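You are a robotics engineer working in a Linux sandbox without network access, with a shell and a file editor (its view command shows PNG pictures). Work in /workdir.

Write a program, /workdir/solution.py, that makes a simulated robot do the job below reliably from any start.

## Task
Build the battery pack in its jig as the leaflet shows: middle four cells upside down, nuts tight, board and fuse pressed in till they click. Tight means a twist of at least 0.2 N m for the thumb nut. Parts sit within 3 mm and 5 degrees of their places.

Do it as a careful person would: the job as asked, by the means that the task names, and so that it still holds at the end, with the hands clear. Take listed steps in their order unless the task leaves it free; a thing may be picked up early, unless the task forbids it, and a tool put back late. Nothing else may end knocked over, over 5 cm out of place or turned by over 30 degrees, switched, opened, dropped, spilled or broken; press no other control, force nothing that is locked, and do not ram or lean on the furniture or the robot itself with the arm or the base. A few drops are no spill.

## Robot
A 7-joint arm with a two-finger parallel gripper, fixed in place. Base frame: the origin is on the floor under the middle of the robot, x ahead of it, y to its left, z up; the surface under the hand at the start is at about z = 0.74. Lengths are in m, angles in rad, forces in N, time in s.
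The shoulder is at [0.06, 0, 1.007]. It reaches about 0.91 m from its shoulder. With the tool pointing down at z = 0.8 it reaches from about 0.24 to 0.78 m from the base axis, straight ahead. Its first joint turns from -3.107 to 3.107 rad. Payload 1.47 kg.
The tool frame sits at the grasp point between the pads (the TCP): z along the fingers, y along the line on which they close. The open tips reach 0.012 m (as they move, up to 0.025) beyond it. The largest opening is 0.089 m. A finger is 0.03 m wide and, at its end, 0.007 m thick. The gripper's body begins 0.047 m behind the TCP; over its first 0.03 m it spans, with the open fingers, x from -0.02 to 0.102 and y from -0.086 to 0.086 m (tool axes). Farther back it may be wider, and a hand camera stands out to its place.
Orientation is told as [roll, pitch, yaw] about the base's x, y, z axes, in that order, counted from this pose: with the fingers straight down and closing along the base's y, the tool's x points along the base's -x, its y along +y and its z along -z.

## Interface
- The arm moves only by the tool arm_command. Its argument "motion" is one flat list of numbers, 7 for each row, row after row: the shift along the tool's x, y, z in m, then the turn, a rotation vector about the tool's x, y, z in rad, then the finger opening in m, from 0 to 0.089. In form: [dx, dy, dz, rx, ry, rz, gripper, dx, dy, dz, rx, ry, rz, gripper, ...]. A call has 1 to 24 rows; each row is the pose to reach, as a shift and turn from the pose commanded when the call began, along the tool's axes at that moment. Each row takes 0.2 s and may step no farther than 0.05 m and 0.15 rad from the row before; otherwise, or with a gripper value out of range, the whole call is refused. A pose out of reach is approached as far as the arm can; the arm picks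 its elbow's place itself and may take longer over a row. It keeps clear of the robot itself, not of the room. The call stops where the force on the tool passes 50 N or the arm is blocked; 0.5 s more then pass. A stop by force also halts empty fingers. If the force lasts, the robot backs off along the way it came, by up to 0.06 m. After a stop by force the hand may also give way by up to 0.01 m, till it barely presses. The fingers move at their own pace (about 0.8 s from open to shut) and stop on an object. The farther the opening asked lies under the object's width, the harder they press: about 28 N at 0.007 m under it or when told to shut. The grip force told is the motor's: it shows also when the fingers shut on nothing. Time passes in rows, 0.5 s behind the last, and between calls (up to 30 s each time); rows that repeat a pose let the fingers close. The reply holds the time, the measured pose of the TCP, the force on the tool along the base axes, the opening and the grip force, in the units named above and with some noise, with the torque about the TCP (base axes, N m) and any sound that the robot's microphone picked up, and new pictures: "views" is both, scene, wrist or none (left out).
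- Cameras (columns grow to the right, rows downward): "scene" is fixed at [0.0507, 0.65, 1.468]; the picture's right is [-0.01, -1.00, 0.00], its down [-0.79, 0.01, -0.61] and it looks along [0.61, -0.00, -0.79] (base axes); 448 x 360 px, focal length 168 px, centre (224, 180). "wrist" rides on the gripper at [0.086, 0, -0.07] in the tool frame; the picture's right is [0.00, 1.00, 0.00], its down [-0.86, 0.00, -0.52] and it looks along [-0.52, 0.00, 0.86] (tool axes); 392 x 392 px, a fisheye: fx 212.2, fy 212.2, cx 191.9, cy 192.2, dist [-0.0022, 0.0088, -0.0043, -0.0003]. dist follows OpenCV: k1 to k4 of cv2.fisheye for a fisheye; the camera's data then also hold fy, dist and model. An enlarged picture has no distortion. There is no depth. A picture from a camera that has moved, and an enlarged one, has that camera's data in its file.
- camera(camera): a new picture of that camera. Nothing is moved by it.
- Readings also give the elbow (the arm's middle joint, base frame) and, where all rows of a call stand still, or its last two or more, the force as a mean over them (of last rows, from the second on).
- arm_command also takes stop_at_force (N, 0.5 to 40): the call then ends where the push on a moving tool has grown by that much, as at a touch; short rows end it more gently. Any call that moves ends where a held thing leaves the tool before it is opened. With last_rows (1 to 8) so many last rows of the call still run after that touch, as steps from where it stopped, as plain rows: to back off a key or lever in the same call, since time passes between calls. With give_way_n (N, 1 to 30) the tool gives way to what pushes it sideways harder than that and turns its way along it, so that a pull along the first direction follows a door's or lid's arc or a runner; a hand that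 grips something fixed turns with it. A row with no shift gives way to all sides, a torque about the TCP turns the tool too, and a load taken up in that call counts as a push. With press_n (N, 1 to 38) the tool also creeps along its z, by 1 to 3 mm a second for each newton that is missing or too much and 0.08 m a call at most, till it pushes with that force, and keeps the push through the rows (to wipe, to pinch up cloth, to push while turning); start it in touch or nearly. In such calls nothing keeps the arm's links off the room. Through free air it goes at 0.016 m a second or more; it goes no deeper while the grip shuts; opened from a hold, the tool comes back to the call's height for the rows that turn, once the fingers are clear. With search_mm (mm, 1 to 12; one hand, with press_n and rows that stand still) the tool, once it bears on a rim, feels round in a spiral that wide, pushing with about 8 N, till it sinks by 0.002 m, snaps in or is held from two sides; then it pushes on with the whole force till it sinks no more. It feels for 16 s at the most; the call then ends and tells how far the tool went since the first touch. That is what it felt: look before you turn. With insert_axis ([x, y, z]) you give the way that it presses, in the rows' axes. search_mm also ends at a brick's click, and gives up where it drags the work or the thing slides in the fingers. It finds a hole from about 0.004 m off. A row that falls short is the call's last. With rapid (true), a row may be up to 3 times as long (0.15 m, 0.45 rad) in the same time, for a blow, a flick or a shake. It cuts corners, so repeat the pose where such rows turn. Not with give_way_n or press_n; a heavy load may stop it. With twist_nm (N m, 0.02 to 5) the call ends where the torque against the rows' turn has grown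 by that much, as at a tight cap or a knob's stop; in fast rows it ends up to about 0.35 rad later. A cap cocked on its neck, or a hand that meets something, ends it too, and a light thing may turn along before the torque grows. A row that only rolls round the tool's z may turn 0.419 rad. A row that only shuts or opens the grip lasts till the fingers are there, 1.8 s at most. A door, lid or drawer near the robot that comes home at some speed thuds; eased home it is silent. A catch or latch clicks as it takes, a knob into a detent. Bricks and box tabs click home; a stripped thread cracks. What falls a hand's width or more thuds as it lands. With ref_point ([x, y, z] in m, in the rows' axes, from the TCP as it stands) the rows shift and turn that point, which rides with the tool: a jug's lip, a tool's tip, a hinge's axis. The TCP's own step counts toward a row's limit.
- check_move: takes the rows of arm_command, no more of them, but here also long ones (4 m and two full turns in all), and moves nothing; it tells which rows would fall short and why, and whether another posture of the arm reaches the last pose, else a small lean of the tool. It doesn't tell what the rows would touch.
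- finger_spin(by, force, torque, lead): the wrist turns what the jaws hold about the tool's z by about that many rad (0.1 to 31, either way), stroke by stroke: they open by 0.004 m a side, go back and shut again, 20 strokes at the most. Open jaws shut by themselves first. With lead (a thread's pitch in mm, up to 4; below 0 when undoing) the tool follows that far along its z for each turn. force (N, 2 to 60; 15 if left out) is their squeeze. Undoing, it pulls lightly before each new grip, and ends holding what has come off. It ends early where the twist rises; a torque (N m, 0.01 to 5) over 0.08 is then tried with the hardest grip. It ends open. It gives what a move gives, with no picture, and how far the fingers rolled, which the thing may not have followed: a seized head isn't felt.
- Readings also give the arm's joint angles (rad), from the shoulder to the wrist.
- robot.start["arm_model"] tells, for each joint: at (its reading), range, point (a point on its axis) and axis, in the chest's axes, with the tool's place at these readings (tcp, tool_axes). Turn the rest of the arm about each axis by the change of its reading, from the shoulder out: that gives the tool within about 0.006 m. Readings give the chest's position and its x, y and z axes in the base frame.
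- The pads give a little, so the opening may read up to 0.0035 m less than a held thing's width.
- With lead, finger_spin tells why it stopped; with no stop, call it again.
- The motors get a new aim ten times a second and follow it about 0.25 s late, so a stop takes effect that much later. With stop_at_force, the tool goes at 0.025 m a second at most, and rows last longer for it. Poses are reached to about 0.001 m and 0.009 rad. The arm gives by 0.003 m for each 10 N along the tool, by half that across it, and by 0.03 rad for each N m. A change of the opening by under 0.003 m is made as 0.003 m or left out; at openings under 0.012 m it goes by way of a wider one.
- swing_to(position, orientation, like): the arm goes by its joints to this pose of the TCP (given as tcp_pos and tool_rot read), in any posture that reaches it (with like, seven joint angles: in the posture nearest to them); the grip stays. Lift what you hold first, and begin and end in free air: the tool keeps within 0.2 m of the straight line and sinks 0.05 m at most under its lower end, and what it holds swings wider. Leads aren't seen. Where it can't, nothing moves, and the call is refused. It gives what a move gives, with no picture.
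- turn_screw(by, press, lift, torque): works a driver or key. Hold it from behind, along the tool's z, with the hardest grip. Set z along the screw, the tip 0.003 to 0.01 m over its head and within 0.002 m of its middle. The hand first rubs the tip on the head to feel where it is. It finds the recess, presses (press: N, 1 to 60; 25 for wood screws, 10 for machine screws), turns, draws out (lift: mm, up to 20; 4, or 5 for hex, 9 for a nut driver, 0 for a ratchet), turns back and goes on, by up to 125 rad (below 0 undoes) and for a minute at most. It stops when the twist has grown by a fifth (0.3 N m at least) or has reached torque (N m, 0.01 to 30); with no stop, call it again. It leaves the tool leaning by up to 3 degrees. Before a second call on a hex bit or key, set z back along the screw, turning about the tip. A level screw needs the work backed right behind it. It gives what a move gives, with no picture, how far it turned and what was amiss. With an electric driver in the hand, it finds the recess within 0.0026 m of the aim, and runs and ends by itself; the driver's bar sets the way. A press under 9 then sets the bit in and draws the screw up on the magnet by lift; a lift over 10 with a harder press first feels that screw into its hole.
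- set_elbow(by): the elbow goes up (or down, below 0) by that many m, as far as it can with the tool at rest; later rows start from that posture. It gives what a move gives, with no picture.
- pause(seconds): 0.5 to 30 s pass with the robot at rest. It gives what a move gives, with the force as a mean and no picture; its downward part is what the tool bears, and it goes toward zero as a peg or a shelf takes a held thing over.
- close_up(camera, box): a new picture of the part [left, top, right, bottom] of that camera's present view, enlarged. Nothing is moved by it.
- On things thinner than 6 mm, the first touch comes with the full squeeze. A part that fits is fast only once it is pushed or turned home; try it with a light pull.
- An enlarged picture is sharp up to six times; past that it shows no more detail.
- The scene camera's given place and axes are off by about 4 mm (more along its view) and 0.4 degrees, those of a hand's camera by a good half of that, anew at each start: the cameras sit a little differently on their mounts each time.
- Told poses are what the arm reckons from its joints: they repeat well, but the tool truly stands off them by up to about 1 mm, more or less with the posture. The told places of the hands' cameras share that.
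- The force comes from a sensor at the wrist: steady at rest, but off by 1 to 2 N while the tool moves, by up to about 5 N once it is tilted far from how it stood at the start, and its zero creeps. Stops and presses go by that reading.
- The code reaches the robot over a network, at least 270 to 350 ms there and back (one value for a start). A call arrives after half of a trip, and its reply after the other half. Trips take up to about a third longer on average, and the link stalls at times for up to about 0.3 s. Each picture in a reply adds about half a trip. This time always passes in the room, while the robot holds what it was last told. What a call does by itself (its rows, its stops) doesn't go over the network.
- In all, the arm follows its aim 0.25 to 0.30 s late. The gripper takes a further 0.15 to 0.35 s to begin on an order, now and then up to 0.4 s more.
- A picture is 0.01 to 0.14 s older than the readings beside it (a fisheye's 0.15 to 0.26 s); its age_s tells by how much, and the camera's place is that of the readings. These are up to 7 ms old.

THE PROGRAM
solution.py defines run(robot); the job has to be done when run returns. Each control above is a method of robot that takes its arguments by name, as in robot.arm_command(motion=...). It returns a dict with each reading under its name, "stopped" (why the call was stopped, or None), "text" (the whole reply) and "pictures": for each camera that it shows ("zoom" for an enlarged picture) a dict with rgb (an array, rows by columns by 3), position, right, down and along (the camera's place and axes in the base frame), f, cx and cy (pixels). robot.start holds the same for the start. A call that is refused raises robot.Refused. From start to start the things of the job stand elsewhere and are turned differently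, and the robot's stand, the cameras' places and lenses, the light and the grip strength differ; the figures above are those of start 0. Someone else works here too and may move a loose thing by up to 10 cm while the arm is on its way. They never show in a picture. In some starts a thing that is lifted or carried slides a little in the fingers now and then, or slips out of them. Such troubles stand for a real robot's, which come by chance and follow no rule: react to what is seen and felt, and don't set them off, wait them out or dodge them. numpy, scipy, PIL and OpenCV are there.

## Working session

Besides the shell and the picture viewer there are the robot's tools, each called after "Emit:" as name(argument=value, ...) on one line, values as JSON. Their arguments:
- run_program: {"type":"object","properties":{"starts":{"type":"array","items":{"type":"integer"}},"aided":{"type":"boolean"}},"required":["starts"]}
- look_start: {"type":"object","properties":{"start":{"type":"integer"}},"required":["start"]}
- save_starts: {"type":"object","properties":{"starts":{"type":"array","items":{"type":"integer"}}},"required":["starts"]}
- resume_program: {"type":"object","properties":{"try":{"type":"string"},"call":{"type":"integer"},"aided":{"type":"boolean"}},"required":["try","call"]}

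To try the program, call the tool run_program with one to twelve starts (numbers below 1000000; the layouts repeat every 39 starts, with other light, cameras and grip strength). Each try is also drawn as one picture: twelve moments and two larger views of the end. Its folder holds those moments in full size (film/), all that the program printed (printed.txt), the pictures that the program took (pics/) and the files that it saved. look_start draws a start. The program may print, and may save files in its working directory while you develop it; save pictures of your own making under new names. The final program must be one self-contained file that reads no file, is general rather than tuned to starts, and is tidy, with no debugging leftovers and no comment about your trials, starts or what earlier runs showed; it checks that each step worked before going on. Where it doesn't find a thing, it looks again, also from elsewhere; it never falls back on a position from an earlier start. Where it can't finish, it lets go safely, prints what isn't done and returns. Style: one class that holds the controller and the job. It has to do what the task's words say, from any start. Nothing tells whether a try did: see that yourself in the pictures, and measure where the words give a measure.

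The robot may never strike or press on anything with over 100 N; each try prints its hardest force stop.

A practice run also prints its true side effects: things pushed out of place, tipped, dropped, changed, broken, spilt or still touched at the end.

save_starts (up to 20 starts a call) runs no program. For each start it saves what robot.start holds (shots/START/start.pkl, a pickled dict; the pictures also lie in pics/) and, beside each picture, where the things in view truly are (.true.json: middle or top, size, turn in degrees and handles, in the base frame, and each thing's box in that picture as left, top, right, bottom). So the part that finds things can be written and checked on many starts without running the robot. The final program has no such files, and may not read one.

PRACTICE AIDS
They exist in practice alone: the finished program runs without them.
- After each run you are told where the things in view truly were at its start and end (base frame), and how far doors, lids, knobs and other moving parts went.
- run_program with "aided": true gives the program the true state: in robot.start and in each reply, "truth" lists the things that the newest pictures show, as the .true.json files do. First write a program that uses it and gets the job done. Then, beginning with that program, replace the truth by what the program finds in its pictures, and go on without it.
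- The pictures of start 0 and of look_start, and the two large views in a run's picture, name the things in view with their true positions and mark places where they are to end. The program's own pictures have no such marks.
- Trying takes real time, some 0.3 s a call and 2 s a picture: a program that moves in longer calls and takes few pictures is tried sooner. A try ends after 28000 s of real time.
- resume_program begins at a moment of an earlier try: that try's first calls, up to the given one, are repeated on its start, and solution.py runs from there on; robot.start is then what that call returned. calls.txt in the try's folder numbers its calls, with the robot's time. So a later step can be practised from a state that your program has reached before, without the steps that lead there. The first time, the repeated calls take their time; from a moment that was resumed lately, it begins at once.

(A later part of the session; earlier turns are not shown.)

```bash
cd /workdir; sed -n 1,330p src/6_job.py
```

```text
    # ------------------------------------------------------------ handling

    def find(self, *parts):
        """The loose things of these kinds, the surest first; looks round if none is beyond doubt."""
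        for search in range(3):
            known = [thing for part in parts for thing in sorted(self.loose(part), key=lambda thing: -thing.score)]
            known.sort(key=lambda thing: thing.doubts)
            if known and known[0].doubts <= search + 1:
                return [thing for thing in known if thing.doubts == known[0].doubts]
            if search < 2:
                self.grip(OPEN)
                self.survey(wide=search > 0)
        self.lost = SimpleNamespace(part=parts[0], pose=self.jig.pose, doubts=0)
        raise RuntimeError(f"no {parts[0].name} is to be seen")

    def confirm(self, thing):
        """Makes sure from where the hand is that a thing lies where the map has it, and measures it."""
        self.look()
        if not any(other is thing for other in self.things):
            raise RuntimeError(f"the {thing.part.name} isn't where it was")
        if not self.measure(thing):
            thing.doubts += 1
            self.lost = thing
            raise RuntimeError(f"the {thing.part.name} doesn't look like one from near by")

    def inspect(self, thing):
        """Goes to look at a thing from above."""
        self.opening = max(self.opening, 0.05)
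        self.travel(self.viewpoints(apply(thing.pose, thing.part.corners.mean(0)), 0.22)[0])
        self.confirm(thing)

    def take(self, thing, grasps):
        """Picks a thing up. Tells whether there was room for one of these grasps."""
        for looks in range(5):
            way = next(self.ways_to_take(thing, grasps), None)
            if way is None:
                return False
            tool = way[0] @ way[1].tool
            if looks and apart(self.aim, tool) < 0.015 and angle_between(self.aim, tool) < 0.3:
                self.seize(thing, *way)
                self.rise()
                return True
            self.opening = max(self.opening, 0.05)
            self.travel(raised(tool, HOVER))
            self.confirm(thing)
        raise RuntimeError(f"the {thing.part.name} doesn't stay put")

    def seize(self, thing, T, grasp, spare):
        """Comes down on a thing at the pose T from just over it, grips it and lifts it a little."""
        tool, self.opening = T @ grasp.tool, grasp.width + spare
        over = raised(tool, HOVER)
        self.follow(self.line(self.aim, over, 0.03) + self.line(over, raised(tool, 0.03), 0.008))
        stopped = self.feel(tool) > 0.002 and self.feel(tool, 3) > 0.002
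        if not stopped:
            self.grip(grasp.width - 0.012)
        if stopped or self.is_empty(grasp) or self.gap > grasp.width + 0.003:
            self.shunned.append(tool)
            if not thing.in_pack:
                self.lost, thing.doubts = thing, max(thing.doubts, 1)
            self.grip(grasp.width + spare)
            self.move(raised(self.aim, HOVER))
            raise RuntimeError(f"the fingers didn't {'get down to' if stopped else 'close on'} the {thing.part.name}")
        centred = grasp.tool @ twist(-untwist(inv(self.tool) @ tool) * [1, 0, 1, 0, 1, 0])
        self.held, self.grasp = thing, SimpleNamespace(tool=centred, width=grasp.width)
        thing.in_pack, thing.doubts = False, 0
        self.move(raised(self.aim, 0.025), 0.008)

    def retake(self, thing, way):
        """Picks up a thing that has just been measured."""
        self.travel(raised(way[0] @ way[1].tool, HOVER))
        self.seize(thing, *way)
        self.rise()

    def let_go(self, spare=0.01):
        """Opens the fingers a little and draws them up off the thing."""
        thing, self.held = self.held, None
        self.grip(self.grasp.width + spare)
        across = self.aim[:3, 1]
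        self.move(pose(*0.02 * ([0, 0, 1] - across * across[2])) @ self.aim, 0.01)
        return thing

    def set_down(self, part, then=()):
        """Sets the held thing on a free spot of the mat as this part.

        There a grasp of then is to fit it, or else a rough one, with which it can be moved on.
        """
        for _ in range(4):
            T = next(chain(self.places_for(part, then), self.places_for(part, part.rough)), None)
            if T is None:
                break
            self.travel(raised(T @ self.grasp.tool, HOVER))
            self.look()
            self.check_hold()
            tool = self.just_over(T)
            if self.has_room(tool, self.grasp.width, 0.01) and self.has_berth(self.held, T, 0.009):
                self.move(raised(tool, 0.028))
                if self.feel(raised(tool, -0.005), 3, 0.002) < 0.01:
                    thing = self.let_go()
                    thing.part, thing.pose = part, T
                    return thing
                self.move(raised(tool, HOVER))
            self.avoided.append(T[:2, 3])
        raise RuntimeError(f"there is no free spot for the {part.name}")

    def just_over(self, T):
        """The tool's pose that holds its load just over a pose on the mat, with the fingers clear of the mat."""
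        tool = T @ self.grasp.tool
        return raised(tool, 0.002 + max(0, TABLE - apply(tool, hand_skin(self.grasp.width)[0])[:, 2].min()))

    def has_berth(self, thing, T, margin):
        """Whether a thing at this pose on the mat keeps this far from the others."""
        return self.room(apply(raised(T, margin + MM), thing.part.skin), thing) > margin

    def places_for(self, part, then):
        corners = apply(part.rest, part.corners)
        for margin in (0.012, 0.002):
            for spot in self.free_spots(np.abs(corners[:, :2]).max(0).min() + 2 * margin):
                poses = [pose(*spot, TABLE, yaw) @ part.rest for yaw in turns(12)]
                for T in sorted(poses, key=lambda T: angle_between(T @ self.grasp.tool, self.aim)):
                    tools = [self.just_over(T)] + [T @ grasp.tool for grasp in then[:1]]
                    if self.is_mat(apply(T, part.skin)) and self.has_berth(self.held, T, 0.01 + margin) and all(
                            self.has_room(tool, grasp.width, SPARE + margin) and self.reaches(tool)
                            for tool, grasp in zip(tools, [self.grasp, *then])):
                        yield T

    def is_mat(self, points):
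        return self.mat[self.on_map(points[:, :2])].mean() > 0.9

    def ways_to_shove(self, thing):
        """Poses of the fingertips behind a thing, and shifts after which the hand can take it."""
        points = apply(thing.pose, thing.part.skin)
        foot = np.r_[points[:, :2].mean(0), max(points[:, 2].min(), TABLE)]
        out = foot[:2] - self.arm.points[0, :2]
        walls = [wall for wall in self.things if wall is not thing and away_from(wall, points) < 0.03]
        headings = [yaw_of(wall.pose) + turn for wall in walls for turn in turns(4)]
        headings += [np.arctan2(out[1], out[0]) + turn for turn in sorted(wrap(turns(24)), key=abs)]
        for length, heading in product(() if thing.part is CELL else (0.03, 0.07, 0.13, 0.2), headings):
            back, side = pose(yaw=heading)[:3, :2].T
            shifts = [pose(*-back * way) for way in np.linspace(0, length, 7)]
            if not (all(self.has_berth(thing, shift @ thing.pose, 0.0001) for shift in shifts[2:])
                    and self.is_mat(apply(shifts[-1], points))):
                continue
            behind = {tilt: ((points - foot) @ (back + [0, 0, 0.8 * np.tan(np.radians(tilt))])).max() + 0.005
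                      for tilt in (10, 30, 45, 55)}
            tools = (fingertips_at(foot + side * aside * MM + back * behind[tilt], heading, tilt)
                     for aside, tilt in product((0, 4, -4, 8, -8, 12, -12), behind))
            tool = next((tool for tool in tools if all(self.has_room(raised(shift @ tool, 0.002), RAKE, 0, thing)
                                                       for shift in shifts) and self.reaches(tool)), None)
            if tool is not None and any(self.ways_to_take(thing, thing.part.grasps + thing.part.rough, shifts[-1])):
                yield tool, shifts[-1]

    def shove(self, thing):
        """Pushes a thing over the mat with the fingertips, to where the hand can take it."""
        way = next(self.ways_to_shove(thing), None)
        if way is None:
            self.move_neighbour(thing)
            return
        tool, shift = way
        self.grip(RAKE)
        self.travel(raised(tool, 0.025))
        if self.feel(raised(tool, -0.003), 3, 0.002) < 0.005:
            start = raised(self.aim, 0.002)
            self.follow([start, start])
            self.follow(self.line(start, shift @ start, 0.004), stop_at_force=8)
            thing.pose = pose(*(self.tool - start)[:2, 3] * 0.85) @ thing.pose
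        else:
            self.shunned.append(tool)
        self.move(self.aim @ pose(z=-0.03), 0.01)
        self.inspect(thing)

    def move_neighbour(self, thing):
        """Puts a loose thing aside without which this one could be taken or shoved."""
        points = apply(thing.pose, thing.part.skin)
        for other in sorted(self.things, key=lambda other: away_from(other, points)):
            if (other is not thing and self.is_loose(other) and other.part not in (*FIXED, TUMBLED)
                    and away_from(other, points) < 0.05):
                self.forget(other)
                helps = any(chain(self.ways_to_take(thing, thing.part.rough), self.ways_to_shove(thing)))
                self.things.append(other)
                if helps and self.take(other, other.part.grasps + other.part.rough):
                    self.set_down(other.part, other.part.grasps)
                    return
        thing.doubts = max(thing.doubts, 1)
        raise RuntimeError(f"there is no room to take the {thing.part.name}")

    def topple(self, fuse, face):
        """Tips a fuse that stands on the mat over its face. Tells whether the fingertips had room for that."""
        for side, turn in product((1, -1), turns(4)):
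            way = side * face[:2] / norm(face[:2])
            tool = fingertips_at(np.r_[fuse.pose[:2, 3], TABLE + 0.009], np.arctan2(way[1], way[0]) + turn)
            start, end, beyond = (pose(*way * length) @ tool for length in (-0.026, 0.002, 0.025))
            if self.reaches(start) and all(self.has_room(raised(T, -0.006), 0, 0) for T in (start, tool, beyond)):
                self.grip(0)
                self.travel(raised(start, 0.03))
                self.feel(start, 3)
                self.follow(self.line(self.aim, end, 0.004), stop_at_force=4)
                return True
        return False

    def lay_flat(self, fuse):
        """Sees to a fuse that doesn't lie flat on the mat: topples it, or else carries it to a free spot."""
        axes = self.measure_tumbled(fuse)
        if axes is None:
            return
        if not (abs(axes[0, 2]) < 0.2 and fuse.pose[2, 3] < TABLE + 0.012 and self.topple(fuse, axes[0])):
            heights = np.arange(-4, np.abs(axes[:, 2]) @ FUSE_BODY / MM - 1)
            grasps = (grasp for height, aside in product(heights, (0, 0.002, -0.002))
                      for axis, width in zip(axes, (5, 19)) if abs(axis[2]) < 0.65
                      for grasp in top_grasps(width, height, (0, 4, -4), leans=TILTS + FAR[:1], deep=4,
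                                              frame=pose(yaw=np.arctan2(-axis[0], axis[1])) @ pose(y=aside)))
            way = next(self.ways_to_take(fuse, grasps), None)
            if way is None:
                raise RuntimeError("there is no room to take the fuse")
            self.retake(fuse, way)
            self.set_down(TUMBLED)
        self.forget(fuse)
        self.opening = 0.05
        self.move(raised(self.aim, HOVER))
        self.look()

    def put_aside(self, thing, then=()):
        """Moves a thing, with any grasp, to a free spot where a grasp of then fits it."""
        for tries in range(4):
            if self.take(thing, thing.part.rough + thing.part.grasps):
                return self.set_down(thing.part, then)
            (self.shove if tries else self.inspect)(thing)
        raise RuntimeError(f"there is no room to take the {thing.part.name}")

    def retrieve(self, lost):
        """Looks for a thing that has slipped or looks odd. Where it has fallen onto others, it is set on the mat."""
        part = {CELL.name: LYING_CELL, NUT.name: NUT, TUMBLED.name: FUSE}.get(lost.part.name, lost.part)
        for place in [lost.pose] + [big.pose for big in self.things if big.part in (JIG, TRAY, REST)]:
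            thing = self.find_perched(part, place[:3, 3])
            if thing:
                grasps = sorted(thing.part.rough + thing.part.grasps,
                                key=lambda grasp: round(8 * (thing.pose @ grasp.tool)[2, 2]))
                way = next(self.ways_to_take(thing, grasps), None)
                if way:
                    self.retake(thing, way)
                    self.set_down(thing.part)
            if thing or lost.doubts or not self.is_missing(part):
                return

    def rider_on(self, carrier):
        """A loose thing that lies on this one, if there is any."""
        middle, half, _ = carrier.part.solids[0]
        for thing in sorted(self.things, key=lambda thing: thing.doubts):
            aside = np.abs(apply(inv(carrier.pose), thing.pose[:3, 3]) - middle) - half
            if (self.is_loose(thing) and thing.part not in (*FIXED, carrier.part) and thing.doubts < 2
                    and thing.pose[2, 3] > carrier.pose[2, 3] + 0.003 and aside[:2].max() < 0.005):
                return thing
        return None

    def fetch(self, thing, grasps):
        """Takes a thing with one of these grasps; where none fits, it first moves it to a free spot."""
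        for _ in range(5 if thing.part in CARRIERS else 0):
            self.inspect(thing)
            rider = self.rider_on(thing)
            if rider is None:
                break
            (self.lay_flat if rider.part in (FUSE, TUMBLED) else self.put_aside)(rider)
        if not self.take(thing, grasps):
            self.put_aside(thing, grasps)
            if not self.take(thing, grasps):
                raise RuntimeError(f"there is no room to take the {thing.part.name}")

    # ------------------------------------------------------------ putting parts into the pack

    def placed(self, part, near=None):
        """The thing of this kind that is in the pack (near a pose), if there is one."""
        return next((thing for thing in self.things if thing.part is part and thing.in_pack
                     and (near is None or apart(thing.pose, near) < 0.01)), None)

    def seat(self, x, y, z, base=None):
        """A pose over the jig (mm), in line with a part that is in the pack, if one is given."""
        T = self.placed(base).pose if base else self.jig.pose
        return pose(*T[:2, 3], self.jig.pose[2, 3], yaw_of(T)) @ pose(x * MM, y * MM, z * MM)

    def way_in(self, target, most=0.02):
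        """The pose of the held part in the pack, and how far over it, under most, the fingers have to let go."""
        ways = []
        for T in self.equals(self.held.part, target):
            tool = T @ self.grasp.tool
            if self.reaches(tool):
                drop = next((drop for drop in np.arange(0, most, MM)
                             if self.has_room(raised(tool, drop), self.grasp.width, 0.006)), None)
                if drop is not None:
                    ways.append((drop + 0.001 * abs(posture(self.arm, tool)[6]), len(ways), T, drop))
        if not ways:
            raise RuntimeError(f"there is no way to put the {self.held.part.name} in")
        return min(ways)[2:]

    def bears(self, way, force):
        """Presses with this force at most, and takes the load off. Tells whether the tool sank by less than way."""
        level = self.tool[2, 3] - way
        self.push(force, way + MM)
        borne = self.tool[2, 3] > level
        self.push(0)
        return borne

    def hold_over(self, target, height):
        """Brings the held part to this height over a pose, as it is seen to sit in the fingers."""
        for looks in range(3):
            hover = raised(target @ self.grasp.tool, height)
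            if looks and norm(hover[:3, 3] - self.aim[:3, 3]) < 0.003 and angle_between(hover, self.aim) < 0.03:
                break
            self.travel(hover)
            if not self.check_hold():
                raise RuntimeError(f"the {self.held.part.name} doesn't sit in the fingers as it should")

    def insert(self, target, depth, within=0.00035):
        """Lowers the held part to a pose, where it could be stopped at depth over it by a rim.

        Where it is stopped, it is tried a little to each side. Gives the pose that the part is to have.
        """
        name, (target, drop) = self.held.part.name, self.way_in(target)
        self.hold_over(target, depth + 0.008)
        goal, slack = raised(target @ self.grasp.tool, drop), min(0.003, max(depth / 2, 0.002))
        self.settle(raised(goal, depth + 0.006 - drop), within)
        goal = raised(self.aim, goal[2, 3] - self.aim[2, 3])
        for x, y in PROBES:
            tried = pose(*self.jig.pose[:3, :3] @ [x * MM, y * MM, 0]) @ goal
            if x or y:
                over = raised(tried, self.tool[2, 3] - goal[2, 3] + 0.005)
                self.follow([raised(self.aim, 0.005), over])
            short = self.feel(tried, 5, 0.003 if depth > 0.01 else 0.0015)
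            print('   insert', name, 'drop', drop, 'probe', x, y, 'short', round(short, 4))  #DBG
            if short < slack or not self.bears(short - slack, 8):
                return target
```

```bash
cd /workdir; sed -n 331,640p src/6_job.py; cat src/9_dev.py; cat dev/h12.py
```

```text
        self.move(raised(goal, depth + 0.01), 0.008)
        raise RuntimeError(f"the {name} doesn't go in")

    def plug(self, seat):
        """Pushes the held fuse into its socket, lined up with it by sight. Gives its pose there.

        As the small grip may slip before the fuse clicks, it is pushed only till the springs hold it.
        """
        seat = self.way_in(seat, 0.004)[0]
        self.hold_over(seat, 0.0145)
        for aside in (0, 0.8, -0.8):
            seen = self.find_socket(seat) @ pose(aside * MM)
            goal = seen @ self.grasp.tool
            self.settle(raised(goal, 0.0095), 0.0003)
            print('   plug', aside, 'settled', (apply(inv(seen), self.held.pose[:3, 3]) / MM).round(2))  #DBG
            height = 0.003 + self.feel(raised(self.aim, -0.0065), 3, 0.0015)
            for force in range(12, 31, 3):
                self.push(force, height - 0.002, goal)
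                height = self.tool[2, 3] - goal[2, 3]
                print('   plug', force, (apply(inv(seen), self.held.pose[:3, 3]) / MM).round(2), ((self.force - self.idle) @ seen[:3, :3]).round(1), self.clicked)  #DBG
                if self.clicked or not 0.002 < height < 0.006:
                    break
            self.push(6)
            print('   plug eased', (apply(inv(seen), self.held.pose[:3, 3]) / MM).round(2), ((self.force - self.idle) @ seen[:3, :3]).round(1), self.clicked)  #DBG
            if self.clicked:
                return seat
            if height < 0.006 and self.check_hold() and self.held.pose[2, 3] < seen[2, 3] + 0.004:
                return raised(seat, 0.003)
            self.follow([raised(self.aim, 0.005)])
            self.move(raised(goal, 0.0145))
            if height < 0.006:
                raise RuntimeError("the fuse has slid in the fingers")
        raise RuntimeError("the fuse doesn't go in")

    def leave(self, target):
        """Lets go of a part in the pack. Tells whether it then sits at its place."""
        thing = self.let_go(0.006)
        thing.pose, thing.in_pack, self.opening = target, True, max(self.opening, 0.05)
        self.move(raised(self.aim, 0.04))
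        return self.sits(thing, target)

    def put_in(self, target, depth, within=0.00035):
        """Puts the held part at its place; where it comes to lie askew, it takes it and tries again."""
        thing = self.held
        for _ in range(3):
            seat = self.insert(target, depth, within)
            if self.leave(seat) or self.sits_as_seen_from_above(thing, seat):
                return
            if thing.score < SEEN:
                self.forget(thing)
                break
            way = next(self.ways_to_take(thing, [self.grasp] + thing.part.grasps), None)
            if way is None:
                break
            self.retake(thing, way)
        raise RuntimeError(f"the {thing.part.name} doesn't sit at its place")

    def press_home(self):
        """Pushes harder and harder till a click is heard; then takes the load off."""
        start = self.tool
        for force in (12, 23, 34, 45):
            self.push(force, over=start)
            print('   push', force, self.tool[:3, 3], self.force, self.clicked)  #DBG
            if self.clicked:
                break
        self.push(0)

    def press_on(self, part, seat):
        """Presses a part home with the fingertips. Tells whether they met it where it should be."""
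        top = max((middle + [0, 0, half[2]] for middle, half, _ in part.solids), key=lambda point: point[2])
        tools = [fingertips_at(apply(seat, top), yaw_of(seat) + turn) for turn in turns(4)]
        tool = next((tool for tool in tools if self.reaches(tool)), tools[0])
        self.grip(0)
        self.travel(raised(tool, 0.02))
        met = 0.002 < self.feel(raised(tool, -0.004), 3, 0.002) < 0.012
        print('   fingertips', round((self.tool - tool)[2, 3], 4))  #DBG
        if met:
            self.press_home()
        self.move(raised(self.aim, 0.03))
        self.grip(0.05)
        self.move(raised(self.aim, 0.03))
        return met

    def click_home(self, thing, seat):
        """Makes sure that a part in the pack has clicked and sits; if not, it is pressed home."""
        seat = min(self.equals(thing.part, seat), key=lambda T: angle_between(T, thing.pose))
        left = thing.pose
        if self.clicked and self.is_seated(thing, seat):
            return
        if thing.score < SEEN:
            self.sits_as_seen_from_above(thing, left)
        if thing.score < SEEN or not self.press_on(thing.part, seat):
            self.forget(thing)
            self.lost = thing
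            raise RuntimeError(f"the {thing.part.name} hasn't stayed in its place")
        if not (self.clicked and self.is_seated(thing, seat)):
            raise RuntimeError(f"the {thing.part.name} hasn't clicked home")

    # ------------------------------------------------------------ the steps

    def get_ready(self):
        self.find_jig()
        self.calibrate()
        self.survey()
        if self.is_missing(LYING_CELL):
            self.survey(wide=True)
        self.build([("making room", self.clear_round_jig)])

    def clear_round_jig(self):
        """Moves a strip away from the jig where the pack, once it has grown, would be in the hand's way."""
        for thing in self.loose(LONG_STRIP) + self.loose(SHORT_STRIP):
            with self.pack_foreseen():
                cramped = not any(self.ways_to_take(thing, thing.part.grasps))
            if cramped and not thing.doubts and self.take(thing, thing.part.grasps + thing.part.rough):
                with self.pack_foreseen():
                    self.set_down(thing.part, thing.part.grasps)

    @contextmanager
    def pack_foreseen(self):
        pack = self.add(PACK, self.jig.pose)
        try:
            yield
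        finally:
            self.forget(pack)

    def next_cell(self, grasps):
        """A cell to go on with: one that lies, else one that doesn't stand in the tray's holes, else any."""
        cells = sorted(self.find(CELL, LYING_CELL), key=lambda cell: (
            cell.part is CELL, abs(cell.pose[2, 3] - TABLE - 0.004) < 0.002, apart(cell.pose, self.jig.pose)))
        handy = (cell for cell in cells if cell.part is cells[0].part
                 and any(self.ways_to_take(cell, grasps if cell.part is CELL else cell.part.rough)))
        return next(handy, cells[0])

    def set_cell(self, x, y):
        """Sets a cell in. One that goes upside down is first laid down and then taken by its other end."""
        turned = abs(x) < 25
        cell = self.next_cell(PLUS_END if turned else CELL.grasps)
        if cell.part is CELL and turned:
            self.fetch(cell, PLUS_END)
            self.set_down(LYING_CELL, MINUS_END)
        if cell.part is LYING_CELL:
            self.fetch(cell, MINUS_END if turned else PLUS_END)
        else:
            self.fetch(cell, CELL.grasps)
        self.put_in(self.seat(x, y, 6) @ (UPSIDE_DOWN if turned else np.eye(4)), 0.07, 0.001)

    def set_part(self, part, x, z, depth, base=None):
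        self.fetch(self.find(part)[0], part.grasps)
        self.put_in(self.seat(x, 0, z, base), depth)

    def upright_nut(self):
        """A nut that stands on its hub; one that doesn't is turned over, by a quarter at a time."""
        nut = self.find(NUT)[0]
        for _ in range(5):
            self.inspect(nut)
            if nut.part is NUT:
                return nut
            turned = NUT if nut.part is NUT_ON_EDGE else NUT_ON_EDGE
            self.fetch(nut, nut.part.grasps)
            self.set_down(turned, turned.grasps)
        raise RuntimeError("a nut doesn't come to stand on its hub")

    def set_nut(self, x):
        """Starts a nut on its stud, if there is none yet, and runs it down till it is tight."""
        seat = self.seat(x, 0, 83)
        nut = self.placed(NUT, seat)
        if nut:
            way = next(self.ways_to_take(nut, NUT.grasps), None)
            if way is None:
                raise RuntimeError("there is no room for the fingers round a nut")
            self.opening = way[1].width + way[2]
            self.travel(raised(way[0] @ way[1].tool, 0.02))
            self.feel(way[0] @ way[1].tool)
        else:
            self.fetch(self.upright_nut(), NUT.grasps)
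            self.insert(raised(seat, 0.0065), 0.0035)
            if self.tool[2, 2] > -np.cos(0.04):
                raise RuntimeError("the nut has tilted in the fingers")
            self.follow([self.aim @ pose(yaw=0.3 * k) for k in range(1, 8)], press_n=5, twist_nm=0.15)
            nut, self.held = self.held, None
            nut.in_pack = True
        tight = self.tighten(nut, seat)
        self.opening = 0.05
        self.move(raised(self.aim, HOVER), 0.015)
        if not (tight and self.sits(nut, seat)):
            raise RuntimeError("a nut isn't tight on the lid")

    def tighten(self, nut, seat):
        """Turns the nut between the fingers till it is tight. Tells whether it came tight."""
        axis, home = self.tool[:2, 3], (seat @ NUT.grasps[0].tool)[2, 3]
        for _ in range(6):
            reply = self.call("finger_spin", by=31, lead=1.0, torque=TIGHT)
            self.aim, self.opening = self.tool, self.gap
            nut.pose = raised(seat, max(0, self.tool[2, 3] - home))
            if self.gap < 0.028:
                self.forget(nut)
                break
            slipped_at = re.search(r"about ([\d.]+) N m", reply["stopped"] or "")
            if "rose to the torque" in (reply["stopped"] or "") or (slipped_at and float(slipped_at[1]) > 0.75 * TIGHT):
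                return True
            if self.tool[2, 3] < home - 0.002:
                break
            self.settle(tool_pose(*axis, self.tool[2, 3], heading_of(self.tool)), 0.0006)
        return False

    def set_board(self):
        """Presses the board in. It clicks only in line with the lid; if it hasn't, it is put in anew."""
        lid, board = self.placed(LID), self.placed(BOARD)
        if not board:
            self.fetch(self.find(BOARD)[0], BOARD.grasps)
        elif not self.clicked:
            self.sits_as_seen_from_above(lid, lid.pose)
            self.take(board, BOARD.grasps)
        seat = self.seat(12.5, 0, 83.3, LID)
        if self.held:
            self.clicked = False
            seat = raised(self.insert(raised(seat, 0.004), 0.009), -0.004)
            self.press_home()
            self.leave(seat)
        self.click_home(self.placed(BOARD), seat)

    def flat_fuse(self):
        """The fuse, once it lies flat on the mat."""
        for _ in range(6):
            fuse = self.find(FUSE, TUMBLED)[0]
            if fuse.part is FUSE and not fuse.doubts and fuse.pose[2, 3] < TABLE + 0.006:
                return fuse
            self.lay_flat(fuse)
        raise RuntimeError("the fuse doesn't come to lie flat")

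    def set_fuse(self):
        seat = self.seat(16, 0, 91.6, BOARD)
        if not self.placed(FUSE):
            self.fetch(self.flat_fuse(), FUSE.grasps)
            self.clicked = False
            self.leave(self.plug(seat))
        self.click_home(self.placed(FUSE), seat)

    def steps(self):
        return [("finding the jig and the parts", self.get_ready),
                *[(f"cell {k + 1}", self.set_cell, x, y) for k, (x, y) in enumerate(POCKETS)],
                ("upper cell holder", self.set_part, UPPER, 0, 64, 0.030),
                ("long strip", self.set_part, LONG_STRIP, -25.4, 76, 0.003, UPPER),
                ("short strip", self.set_part, SHORT_STRIP, 50.4, 76, 0.003, UPPER),
                ("lid", self.set_part, LID, 0, 78, 0.019),
                ("first nut", self.set_nut, STUDS[0]),
                ("second nut", self.set_nut, STUDS[1]),
                ("tightening the first nut again", self.set_nut, STUDS[0]),
                ("circuit board", self.set_board),
                ("fuse", self.set_fuse)]

    def recover(self):
        """Frees the hand after a step went wrong, and looks at what is there."""
        if not self.held and self.opening < self.gap - 0.002:
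            self.grip(self.gap + 0.008)
        self.rise()
        if self.held:
            self.check_hold()
            self.set_down(self.held.part)
            self.rise()
        self.grip(OPEN)
        self.look()
        lost, self.lost = self.lost, None
        if lost or (self.jig and self.is_missing(LYING_CELL)):
            self.retrieve(lost or SimpleNamespace(part=CELL, pose=self.jig.pose, doubts=0))

    def give_up(self):
        """Lets go safely: on a free spot, or else on whatever lies below."""
        with suppress(RuntimeError):
            self.recover()
        with suppress(RuntimeError):
            if self.held:
                self.feel(raised(self.aim, TABLE - self.body(self.aim)[:, 2].min()), 3)
                self.let_go()

    def build(self, steps):
        """Does the steps in their order. Gives the names of those that aren't done."""
        for done, (name, step, *arguments) in enumerate(steps):
            for attempt in range(ATTEMPTS):
                if attempt % 4 == 0:
                    self.shunned.clear()
                try:
                    if attempt:
                        self.recover()
                    step(*arguments)
                    break
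                except (RuntimeError, ValueError) as trouble:
                    print(f"{name}: {trouble}")
            else:
                self.give_up()
                return [name for name, *_ in steps[done:]]
        return []

    def work(self):
        undone = self.build(self.steps())
        with suppress(RuntimeError):
            self.rise()
            self.move(raised(self.aim, HOVER))
        print("Not done: " + ", ".join(undone) if undone else "The pack is built.")


def run(robot):
    PackBuilder(robot).work()


# ================================================================ DEV HARNESS
import pickle, base64, zlib, time, traceback
np.set_printoptions(suppress=True, linewidth=200, precision=4)
RESUME = None
LAST = None
HOOK = None
SKIP = ()
PARTS = {p.name: p for p in SOUGHT}


import builtins
DBG = []
def print(*a, **k):
    s = ' '.join(map(str, a))
    if not DBG: DBG.append(open('dbg.txt', 'w'))
    DBG[0].write(s + '\n'); DBG[0].flush()
    if not s.startswith((' ', '== step', 'mount')): builtins.print(f'[{NOW[0].n if NOW else 0}]', s[:200])
NOW = []


class Proxy:
    def __init__(s, robot, n=0):
        s.r, s.n, s.t, s.truth = robot, n, 0, None
        s.start, s.Refused = robot.start, robot.Refused; NOW.append(s)
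        s.log = open('log.txt', 'w'); s.tf = open('truth.pkl', 'wb')

    def __getattr__(s, name):
        def f(**kw):
            try:
                r = getattr(s.r, name)(**kw)
            except s.Refused as e:
                print('  REFUSED', s.n, name, str(e)[:200]); raise
            s.n += 1
            s.t = r.get('t', s.t)
            if r.get('truth') and r.get('pictures'): s.truth = r['truth']; pickle.dump((s.n, s.truth), s.tf); s.tf.flush()
            o = {k: v for k, v in kw.items() if k != 'motion'}
            if 'motion' in kw: o['rows'] = len(kw['motion']) // 7; o['last'] = np.round(kw['motion'][-7:], 4).tolist()
            if name == 'swing_to': o = {k: np.round(v, 3).tolist() for k, v in o.items()}
            keys = {k: v for k, v in r.items() if k not in ('text', 'pictures', 'truth', 'elbow', 'chest position', 'chest axes', 'ft_torque') and not k.startswith('joints allow') and v is not None}
            s.log.write(f'{s.n} {name} {o} -> {keys}\n'); s.log.flush()
            extra = {k: (v[:75] if k == 'stopped' else v) for k, v in keys.items() if not k.startswith('stopped in') and k not in ('t', 'tcp_pos', 'tool_rot', 'contact_force', 'finger_gap', 'gripper_force', 'joint angles', 'mean force', 'stops so far')}
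            if extra and 'tcp_pos' in r and not (len(extra) == 1 and 'changed by as much' in str(r.get('stopped'))): print(f'  [{s.n}] {name}', r['tcp_pos'], 'F', r['contact_force'], 'gap', r['finger_gap'], str(extra)[:330])
            return r
        return f


def debug(self, tag, view, thing, T, share, frame=None):
    P = self.robot
    d = untwist(inv(frame if frame is not None else pose(*thing.pose[:3, 3])) @ T @ inv(thing.pose) @ (frame if frame is not None else pose(*thing.pose[:3, 3])))
    msg = f'  [{P.n}] {tag} {thing.part.name} share {share:.2f} change {(d[:3] * 1000).round(1)} {np.degrees(d[3:]).round(1)}'
    mid = apply(T, thing.part.corners.mean(0))
    msg += f' at {mid.round(4)}'
    truth = P.truth['things'] if isinstance(P.truth, dict) else P.truth
    if truth:
        best = min(truth, key=lambda t: norm(np.array(t.get('centre', [9, 9, 9])) - mid))
        e = mid - best.get('centre', [9, 9, 9])
        if norm(e) < 0.03: msg += f" | vs {best['name'][:12]} {(e * 1000).round(1)} tilt {best.get('tilt')}"
    FULL.write(msg + '\n'); FULL.flush()
    if share < 0.6 or tag == 'jig' or (tag == 'sits' and thing.part.symmetry) or np.abs(d[:3]).max() > (0.002 if tag != 'measure' else 0.006): print(msg)
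    im = cv2.resize((view.image[..., ::-1] * 255).astype(np.uint8), None, fx=2, fy=2, interpolation=cv2.INTER_CUBIC)
    local, normals, found = trace(view, thing, T, 0.0005)
    if len(local):
        miss = misses(view, T, local, normals)[0]
        for (u, v), ok in zip(project(view, apply(T, local)), found & (np.abs(miss) < 0.6 + view.f[0] / 1000)):
            cv2.circle(im, (int(u * 2 + 1), int(v * 2 + 1)), 1, (255, 0, 255) if ok else (0, 255, 255), -1)
    cv2.imwrite(f'd{P.n:04d}_{tag}_{len(glob_(P.n, tag))}.jpg', im)
    pickle.dump(dict(camera=view.camera, part=thing.part.name, T=T, before=thing.pose, tool=self.tool, gap=self.gap, n=P.n, tag=tag,
                     things=[(t.part.name, t.pose, t is thing) for t in self.things]), FITS); FITS.flush()


def glob_(n, tag):
    import glob
    return glob.glob(f'd{n:04d}_{tag}_*.jpg')


def trace_(self, tag, thing):
    self.robot.log.write(f'# {tag} {thing.part.name} {thing.score:.2f} {thing.pose[:3, 3].round(3)} {np.degrees(yaw_of(thing.pose)):.0f}\n')


def dump(self, views, part, near, fits):
    P = self.robot; near = pose(*near)
    for T, share in sorted(fits, key=lambda r: -r[1])[:1]: print('   perched', P.n, part.name, round(share, 2), apply(T, part.corners.mean(0)).round(3), T[:3, 2].round(2))
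    pack = lambda t: None if t is None else dict(vars(t), part=t.part.name)
    data = [dict(vars(v), image=(v.image * 255).astype(np.uint8), blockers=[(pack(t), T, s) for t, T, s in v.blockers]) for v in views]
    open(f'perch{P.n:04d}.bin', 'wb').write(zlib.compress(pickle.dumps((data, part.name, near, P.truth, [pack(t) for t in self.things]))))


PackBuilder.debug, PackBuilder.trace_, PackBuilder.dump = debug, trace_, dump


def save(b, k):
    st = {a: v for a, v in vars(b).items() if a not in ('robot', 'things', 'jig', 'held', 'lost')}
    st['things'] = [dict(vars(t), part=t.part.name) for t in b.things]
    st['jig'] = next((i for i, t in enumerate(b.things) if t is b.jig), None)
    st['held'] = next((i for i, t in enumerate(b.things) if t is b.held), None)
    st['lens'] = dict(b.lens, rgb=np.zeros_like(b.lens['rgb']))
    open(f'state{k:02d}.bin', 'wb').write(zlib.compress(pickle.dumps((k, b.robot.n, st))))


def run(robot):
    global FITS, FULL
    FULL = open('fits.txt', 'w')
    FITS = open('fits.pkl', 'wb')
    first = 0
    if RESUME:
        first, n, st = pickle.loads(zlib.decompress(base64.b64decode(RESUME)))
        b = PackBuilder.__new__(PackBuilder)
        vars(b).update(st)
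        b.robot = Proxy(robot, n)
        b.things = [SimpleNamespace(**{'doubts': 0, **t, 'part': PARTS[t['part']]}) for t in st['things']]
        b.jig, b.held = (None if st[a] is None else b.things[st[a]] for a in ('jig', 'held'))
        vars(b).setdefault('avoided', []); vars(b).setdefault('bias', np.zeros(3)); vars(b)['lost'] = None; vars(b).setdefault('clicked', False); vars(b).setdefault('force', np.zeros(3))
    else:
        b = PackBuilder(Proxy(robot))
    if HOOK:
        return HOOK(b)
    steps = b.steps()
    for k in range(first, len(steps) if LAST is None else LAST + 1):
        if k in SKIP: continue
        save(b, k)
        print(f'== step {k} {steps[k][0]} call {b.robot.n} t {b.robot.t} cpu {time.process_time():.0f}')
        if b.build(steps[k:k + 1]):
            break
    else:
        save(b, k + 1)
    with suppress(RuntimeError): b.rise()
    print(f'== end call {b.robot.n} t {b.robot.t} cpu {time.process_time():.0f}')
    for t in b.things:
        if not t.in_pack: print('   map', t.part.name, round(t.score, 2), t.pose[:3, 3].round(3), round(np.degrees(yaw_of(t.pose)))) if LAST == 0 and (t.part is not CELL or t.pose[2, 3] < 0.742) else 0
    print('   cells', len(b.loose(CELL)))
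_put = PackBuilder.way_in
DONE = {}
def drop(self):
    opening = self.opening
    held, self.held = self.held, None
    self.grip(self.grasp.width + 0.006)
    self.held = held
    self.grip(opening)
def way_in(self, target, most=0.02):
    part = self.held.part
    rng = np.random.default_rng(int(abs(self.jig.pose[0, 3]) * 1e7) + self.robot.n)
    n = sum(t.in_pack for t in self.things)
    if part in (CELL, LYING_CELL) and n not in DONE:
        DONE[n] = 1
        T = _put(self, target, most)[0]
        mode = rng.choice(['side', 'side', 'tray', 'tray', 'pocket'])
        height = rng.uniform(0.085, 0.12)
        if mode == 'side':
            place = apply(self.jig.pose, [rng.uniform(-0.12, 0.12), rng.choice([-1, 1]) * rng.uniform(0.025, 0.06), 0])
        elif mode == 'tray':
            place = apply(self.loose(TRAY)[0].pose, [rng.uniform(-0.09, 0.09), rng.uniform(-0.07, 0.07), 0])
        else:
            place = T[:3, 3] + rng.normal(0, 0.002, 3)
        T = pose(*place[:2], T[2, 3], rng.uniform(-0.3, 0.3)) @ pose(*-T[:3, 3]) @ T
        tool = T @ self.grasp.tool
        tool = raised(tool, TABLE + height - self.body(tool)[:, 2].min())
        if self.reaches(tool) and self.is_clear([tool], 0.004):
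            self.travel(tool)
            print(' DROP', self.robot.n, mode, n, round(height, 3))
            drop(self)
    return _put(self, target, most)
PackBuilder.way_in = way_in
hook = None
_print = print
def print(*a, **k):
    s = ' '.join(map(str, a))
    _print((' ' if 'slipped out' in s else '') + s)
```

```bash
cd /workdir; cat dev/ed.py; grep -h "sits.*cell" runs/045_start2[0-3]/fits.txt 2>/dev/null | head -30; ls runs/045_start20 | head; ls runs | tail -30; cat dev/t_bench.py
```

```text
def ed(path,*pairs):
    p='/workdir/src/'+path; s=open(p).read()
    for a,b in zip(pairs[::2],pairs[1::2]):
        assert s.count(a)==1,(path,s.count(a),a[:80])
        s=s.replace(a,b)
    open(p,'w').write(s)
def rep(path,start,end,new):
    "replace from start up to (not including) end"
    p='/workdir/src/'+path; s=open(p).read()
    assert s.count(start)==1,(path,s.count(start),start)
    a=s.index(start); b=s.index(end,a+1) if end else len(s)
    open(p,'w').write(s[:a]+new+s[b:])
calls.txt
film
film.png
pics
printed.txt
solution.py
045_start24
045_start25
045_start26
045_start27
045_start28
045_start29
046_start20
046_start21
046_start22
046_start27
047_start22
048_start22
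049_start22
050_start22
051_start22
052_start20
053_start0
053_start11
053_start14
053_start18
053_start24
053_start27
053_start3
053_start7
054_start14
054_start18
054_start24
054_start27
054_start3
054_start7
from off import *
import lib, multiprocessing as mp
lib.print=lambda *a,**k:None
def solve(views,near):
    return sorted(fit_cells(views,stray_cells(views,near[:3,3])+perches(views,LYING_CELL,near[:3,3])),key=lambda r:-r[1])
def one(f):
    views,part,near,truth,things=perch(f)
    if len(views)<6: return None
    known=[apply(t.pose,[0,0,.035]) for t in things if t.part in (CELL,LYING_CELL) and (t.in_pack or t.part is CELL)]
    strays=[t for t in truth if t['name']=='round cell' and min([norm(k-t['centre']) for k in known]+[1])>0.006 and t['centre'][2]>0.7 and np.abs(t['centre'][:2]-near[:2,3]).max()<0.22]
    strays=[t for t in strays if t['centre'][2]>0.76]
    t0=time.time(); F=solve(views,near); dt=time.time()-t0; F=[(T,sh) for T,sh in F if all(t.doubts or away_from(t,apply(T,[[0,0,.035]]))>0 for t in things)]
    s=f"{f.split('start')[1]:20s} {dt:4.1f}s true {[(t['centre'],t['tilt']) for t in strays][:2]}"
    if F:
        T,share=F[0]; m=apply(T,[0,0,.035])
        cells=[t for t in truth if t['name']=='round cell']; b=min(cells,key=lambda t:norm(m-t['centre']))
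        s+=f" -> {share:.2f} err {norm(m-b['centre'])*1000:.0f} tilt {np.degrees(np.arccos(T[2,2])):.0f}/{b['tilt']} {'' if b in strays else 'KNOWN'}"
    return s if strays or (F and F[0][1]>0.5) else None
MODE=sys.argv[1]
if __name__=='__main__':
    fs=sorted(sum([glob.glob('/workdir/runs/%03d_start*/perch*'%int(r)) for r in sys.argv[2:]],[]))
    with mp.Pool(2) as p:
        for s in p.map(one,fs):
            if s: print(s)
```

```bash
cd /workdir; cat dev/off.py; cat mk.py; cat build.sh; cat ov.py
```

```text
import sys,pickle,time,glob,re; sys.path.insert(0,'/workdir/dev')
import lib
from lib import *
from show import grid as mont, load, pic_of
np.set_printoptions(suppress=True,linewidth=200,precision=3)
from show import rundir
class Fake:
    Refused=KeyError
    def __init__(s,start): s.start=start
def builder(run):
    st=int(run.split('start')[-1])%39%20
    start=pickle.load(open('/workdir/shots/%d/start.pkl'%st,'rb'))
    b=PackBuilder(Fake(start)); b.debug=lambda *a,**k:None; b.trace_=lambda tag,t:print('   ',tag,t.part.name,round(t.score,2),t.pose[:3,3].round(3))
    return b
def planimg(plan):
    cols={0:(0,0,0),MAT:(60,130,90),GREY:(200,200,200),DARK:(50,50,50),RED:(255,0,0),ORANGE:(255,140,0),YELLOW:(255,255,0),BLUE:(0,0,255),TEAL:(0,220,220),OTHER:(255,0,255)}
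    im=np.zeros(plan.shape+(3,),np.uint8)
    for k,c in cols.items(): im[plan==k]=c
    return im[::-1,::-1].copy()

import zlib
PARTS={p.name:p for p in SOUGHT}
def state(run,k):
    run=rundir(run)
    b=builder(run); first,n,st=pickle.loads(zlib.decompress(open('%s/state%02d.bin'%(run,k),'rb').read()))
    vars(b).update(st)
    b.things=[SimpleNamespace(**{'doubts':0,**t,'part':PARTS[t['part']]}) for t in st['things']]
    b.jig,b.held=(None if st[a] is None else b.things[st[a]] for a in ('jig','held'))
    return b
def mapimg(b,s=800):
    im=np.zeros((900,900,3),np.uint8)+40
    px=lambda p:(int(700-p[1]*s),int(780-p[0]*s))
    for p in np.argwhere(b.mat)*MAP_STEP-MAP_REACH: cv2.circle(im,px(p),2,(50,110,80),-1)
    for t in b.things:
        cv2.polylines(im,[cv2.convexHull(np.array([px(p) for p in apply(t.pose,t.part.corners)]))],True,(255,255,255))
        if t.part is not CELL: cv2.putText(im,t.part.name[:6],px(t.pose[:3,3]),0,0.4,(255,255,0))
    for r in (0.33,0.62): cv2.circle(im,px((0.06,0)),int(r*s),(120,120,255))
    return im,px

def fits(run):
    f=open(rundir(run)+'/fits.pkl','rb'); out=[]
    while True:
        try: out.append(pickle.load(f))
        except EOFError: return out
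def fitview(run,e):
    "view and thing of a recorded fit"
    pic=load(pic_of(rundir(run))[e['n']]); view=make_view(pic,e['camera'])
    things=[SimpleNamespace(part=PARTS[p],pose=T,own=o) for p,T,o in e['things']]
    view.blockers=[(None,e['tool'],hand_solids(e['gap']))]+[(t,t.pose,t.part.solids) for t in things]
    return view,next(t for t in things if t.own)

def perch(path):
    data,part,near,truth,things=pickle.loads(zlib.decompress(open(path,'rb').read()))
    un=lambda t:None if t is None else SimpleNamespace(**dict(t,part=PARTS[t['part']]))
    views=[SimpleNamespace(**dict(v,image=v['image'].astype(np.float32)/255,blockers=[(un(t),T,s) for t,T,s in v['blockers']])) for v in data]
    return views,PARTS[part],near,(truth['things'] if isinstance(truth,dict) else truth),[un(t) for t in things]
def crops(views,point,poses=(),part=None,half=45):
    ims=[]
    for v in views:
        u=project(v,np.array(point)).astype(int); im=cv2.resize((v.image*255).astype(np.uint8),None,fx=4,fy=4,interpolation=cv2.INTER_CUBIC)
        for T in poses:
            l,n,f=trace(v,SimpleNamespace(part=part),T,0.0005)
            for p in project(v,apply(T,l)): cv2.circle(im,(int(p[0]*4+2),int(p[1]*4+2)),1,(255,0,255),-1)
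        im=np.pad(im,((400,400),(400,400),(0,0)))
        ims.append(im[400+4*(u[1]-half):400+4*(u[1]+half),400+4*(u[0]-half):400+4*(u[0]+half)])
    return ims
#!/usr/bin/env python3
"mk.py [--from RUN STEP] [--last K] [--hook FILE] : dev build"
import sys,glob,base64,pickle,zlib,subprocess
sys.path.insert(0,'/workdir/dev')
from show import rundir
a=sys.argv[1:]
lib=''.join(open(f).read() for f in sorted(glob.glob('/workdir/src/[1-6]_*.py')))
open('/workdir/dev/lib.py','w').write(lib)
s=lib+open('/workdir/src/9_dev.py').read()
if '--from' in a:
    i=a.index('--from'); run=rundir(a[i+1])
    raw=open('%s/state%02d.bin'%(run,int(a[i+2])),'rb').read()
    print('resume',run.split('/')[-1],'call',pickle.loads(zlib.decompress(raw))[1])
    s=s.replace('RESUME = None','RESUME = %r'%base64.b64encode(raw))
if '--last' in a: s=s.replace('LAST = None','LAST = %d'%int(a[a.index('--last')+1]))
if '--skip' in a: s=s.replace('SKIP = ()','SKIP = '+a[a.index('--skip')+1])
if '--tries' in a: s=s.replace('ATTEMPTS = 7','ATTEMPTS = '+a[a.index('--tries')+1])
if '--once' in a: s=s.replace('ATTEMPTS = 7','ATTEMPTS = 1')
if '--hook' in a: s+='\n'+open(a[a.index('--hook')+1]).read()+'\nHOOK = hook\n'
open('/workdir/solution.py','w').write(s); compile(s,'solution.py','exec'); print('ok',len(s.splitlines()))
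#!/bin/bash
# ./build.sh [final|lib]
cd /workdir
case "$1" in
 final) cat src/[1-6]_*.py | grep -v '#DBG' > solution.py ;;
 lib) cat src/[1-6]_*.py > dev/lib.py ;;
 *) cat src/[1-6]_*.py src/9_dev.py > solution.py; cat src/[1-6]_*.py > dev/lib.py ;;
esac
python3 -m py_compile solution.py && wc -l solution.py
#!/usr/bin/env python3
"ov.py RUN cols scale n... : overlays (dNNNN) or pictures (pNNN) by call number"
import sys,glob,cv2; sys.path.insert(0,'/workdir/dev')
from show import grid
from show import pic_of,rundir
run=rundir(sys.argv[1]); fs=[]
for a in sys.argv[4:]:
    if a[0]=='p': fs+=[pic_of(run)[int(a[1:])]]
    elif a.isdigit(): fs+=sorted(glob.glob('%s/d%04d_*.jpg'%(run,int(a))))
    else: fs+=sorted(glob.glob('%s/d*_%s_*.jpg'%(run,a)))
ims=[cv2.resize(cv2.imread(f),(784,784),interpolation=cv2.INTER_CUBIC)[...,::-1] for f in fs]
grid(ims,'/workdir/pics/a.png',int(sys.argv[2]),float(sys.argv[3]),[f.split('/')[-1][:-4] for f in fs])
```

```bash
cd /workdir; grep -h "sits.*cell" runs/046_start2[0-2]/fits.txt | cut -c1-110 | head -30
```

```text
  [45] sits cell share 0.81 change [0.6 0.2 0.1] [-0.  0. -0.] at [0.3258 0.4709 0.7897] | vs round cell [-0.2
  [64] sits cell share 0.76 change [ 0.7 -0.   0. ] [-0.  0. -0.] at [0.3082 0.4531 0.7897] | vs round cell [-
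  [82] sits cell share 0.86 change [0.3 0.5 0.1] [-0.  0. -0.] at [0.3431 0.4535 0.7897] | vs round cell [0.1 
  [100] sits cell share 0.83 change [0.5 0.2 0. ] [-0.   0.1 -0. ] at [0.3256 0.4356 0.7897] | vs round cell [
  [137] sits lying cell share 0.67 change [ 1.2  0.6 -0.1] [ 0. -0. -0.] at [0.3616 0.4359 0.7895] | vs round 
  [181] sits lying cell share 0.65 change [ 0.7 -0.9 -0.1] [-0.  0. -0.] at [0.3434 0.4167 0.7895] | vs round 
  [218] sits lying cell share 0.71 change [ 1.6 -0.2 -0. ] [ 0.1 -0.2  0. ] at [0.3798 0.4174 0.7896] | vs rou
  [257] sits lying cell share 0.71 change [ 0.5 -0.2  0. ] [-0.  0. -0.] at [0.3608 0.3997 0.7897] | vs round 
  [275] sits cell share 0.83 change [ 1.1  0.8 -0. ] [-0.   0.1  0. ] at [0.3968 0.4007 0.7896] | vs round cel
  [293] sits cell share 0.80 change [ 1.3  0.2 -0. ] [-0.1  0.1  0. ] at [0.3794 0.3825 0.7896] | vs round cel
  [311] sits cell share 0.83 change [ 0.8  0.8 -0. ] [-0.   0.1 -0. ] at [0.4142 0.383  0.7896] | vs round cel
  [329] sits cell share 0.82 change [ 0.5  0.7 -0. ] [-0.   0.1  0. ] at [0.3962 0.3653 0.7896] | vs round cel
  [386] sits upper cell holder share 0.98 change [ 0.9 -0.4  0.1] [-0.  -0.   0.1] at [0.3612 0.4172 0.8198] |
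  [47] sits cell share 0.84 change [0.4 0.  0.1] [ 0. -0.  0.] at [0.5027 0.4349 0.7898] | vs round cell [-0.3
  [66] sits cell share 0.77 change [ 0.2 -0.4  0.1] [0. 0. 0.] at [0.4847 0.4168 0.7898] | vs round cell [-0.3
  [84] sits cell share 0.83 change [0.3 0.5 0.1] [-0.  0. -0.] at [0.5202 0.4176 0.7898] | vs round cell [ 0.2
  [102] sits cell share 0.98 change [0.5 0.1 0.1] [-0.  0.  0.] at [0.5027 0.3996 0.7898] | vs round cell [ 0.
  [139] sits lying cell share 0.69 change [0.4 0.1 0. ] [ 0. -0. -0.] at [0.5379 0.3995 0.7897] | vs round cel
  [177] sits lying cell share 0.69 change [-0.1  0.1  0.1] [-0. -0.  0.] at [0.5197 0.3818 0.7898] | vs round 
  [214] sits lying cell share 0.69 change [ 0.2 -0.7 -0.1] [ 0. -0. -0.] at [0.5554 0.381  0.7897] | vs round 
  [252] sits lying cell share 0.69 change [-0.  -0.2  0. ] [-0. -0.  0.] at [0.5374 0.3639 0.7898] | vs round 
  [270] sits cell share 0.84 change [0.  0.2 0.1] [0. 0. 0.] at [0.5729 0.3642 0.7898] | vs round cell [-0.1  
  [288] sits cell share 0.83 change [0.5 0.2 0. ] [-0.1  0.  -0. ] at [0.5556 0.3466 0.7898] | vs round cell [
  [306] sits cell share 1.00 change [0.2 0.  0.1] [ 0. -0.  0.] at [0.5907 0.3463 0.7898] | vs round cell [-0.
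  [324] sits cell share 0.83 change [ 0.8 -0.4  0.1] [-0.  0.  0.] at [0.5735 0.3283 0.7898] | vs round cell [
  [347] sits upper cell holder share 0.97 change [-0.3 -0.   0.1] [-0.  -0.  -0.1] at [0.5372 0.3817 0.8198] |
  [42] sits cell share 0.83 change [-0.9  0.7  0.1] [-0. -0. -0.] at [0.3957 0.4013 0.7893] | vs round cell [0
  [61] sits cell share 0.86 change [-0.3  0.4  0.1] [-0. -0. -0.] at [0.3785 0.3834 0.7893] | vs round cell [0
  [79] sits cell share 0.83 change [-0.4  0.8  0.1] [ 0.  0. -0.] at [0.4138 0.3836 0.7892] | vs round cell [0
  [97] sits cell share 0.80 change [-0.4  0.8  0. ] [-0. -0. -0.] at [0.396  0.3661 0.7892] | vs round cell [-
```

```bash
cd /workdir; ./ov.py 46.20 2 0.8 137 181 218 257
```

```text
(no output)
```

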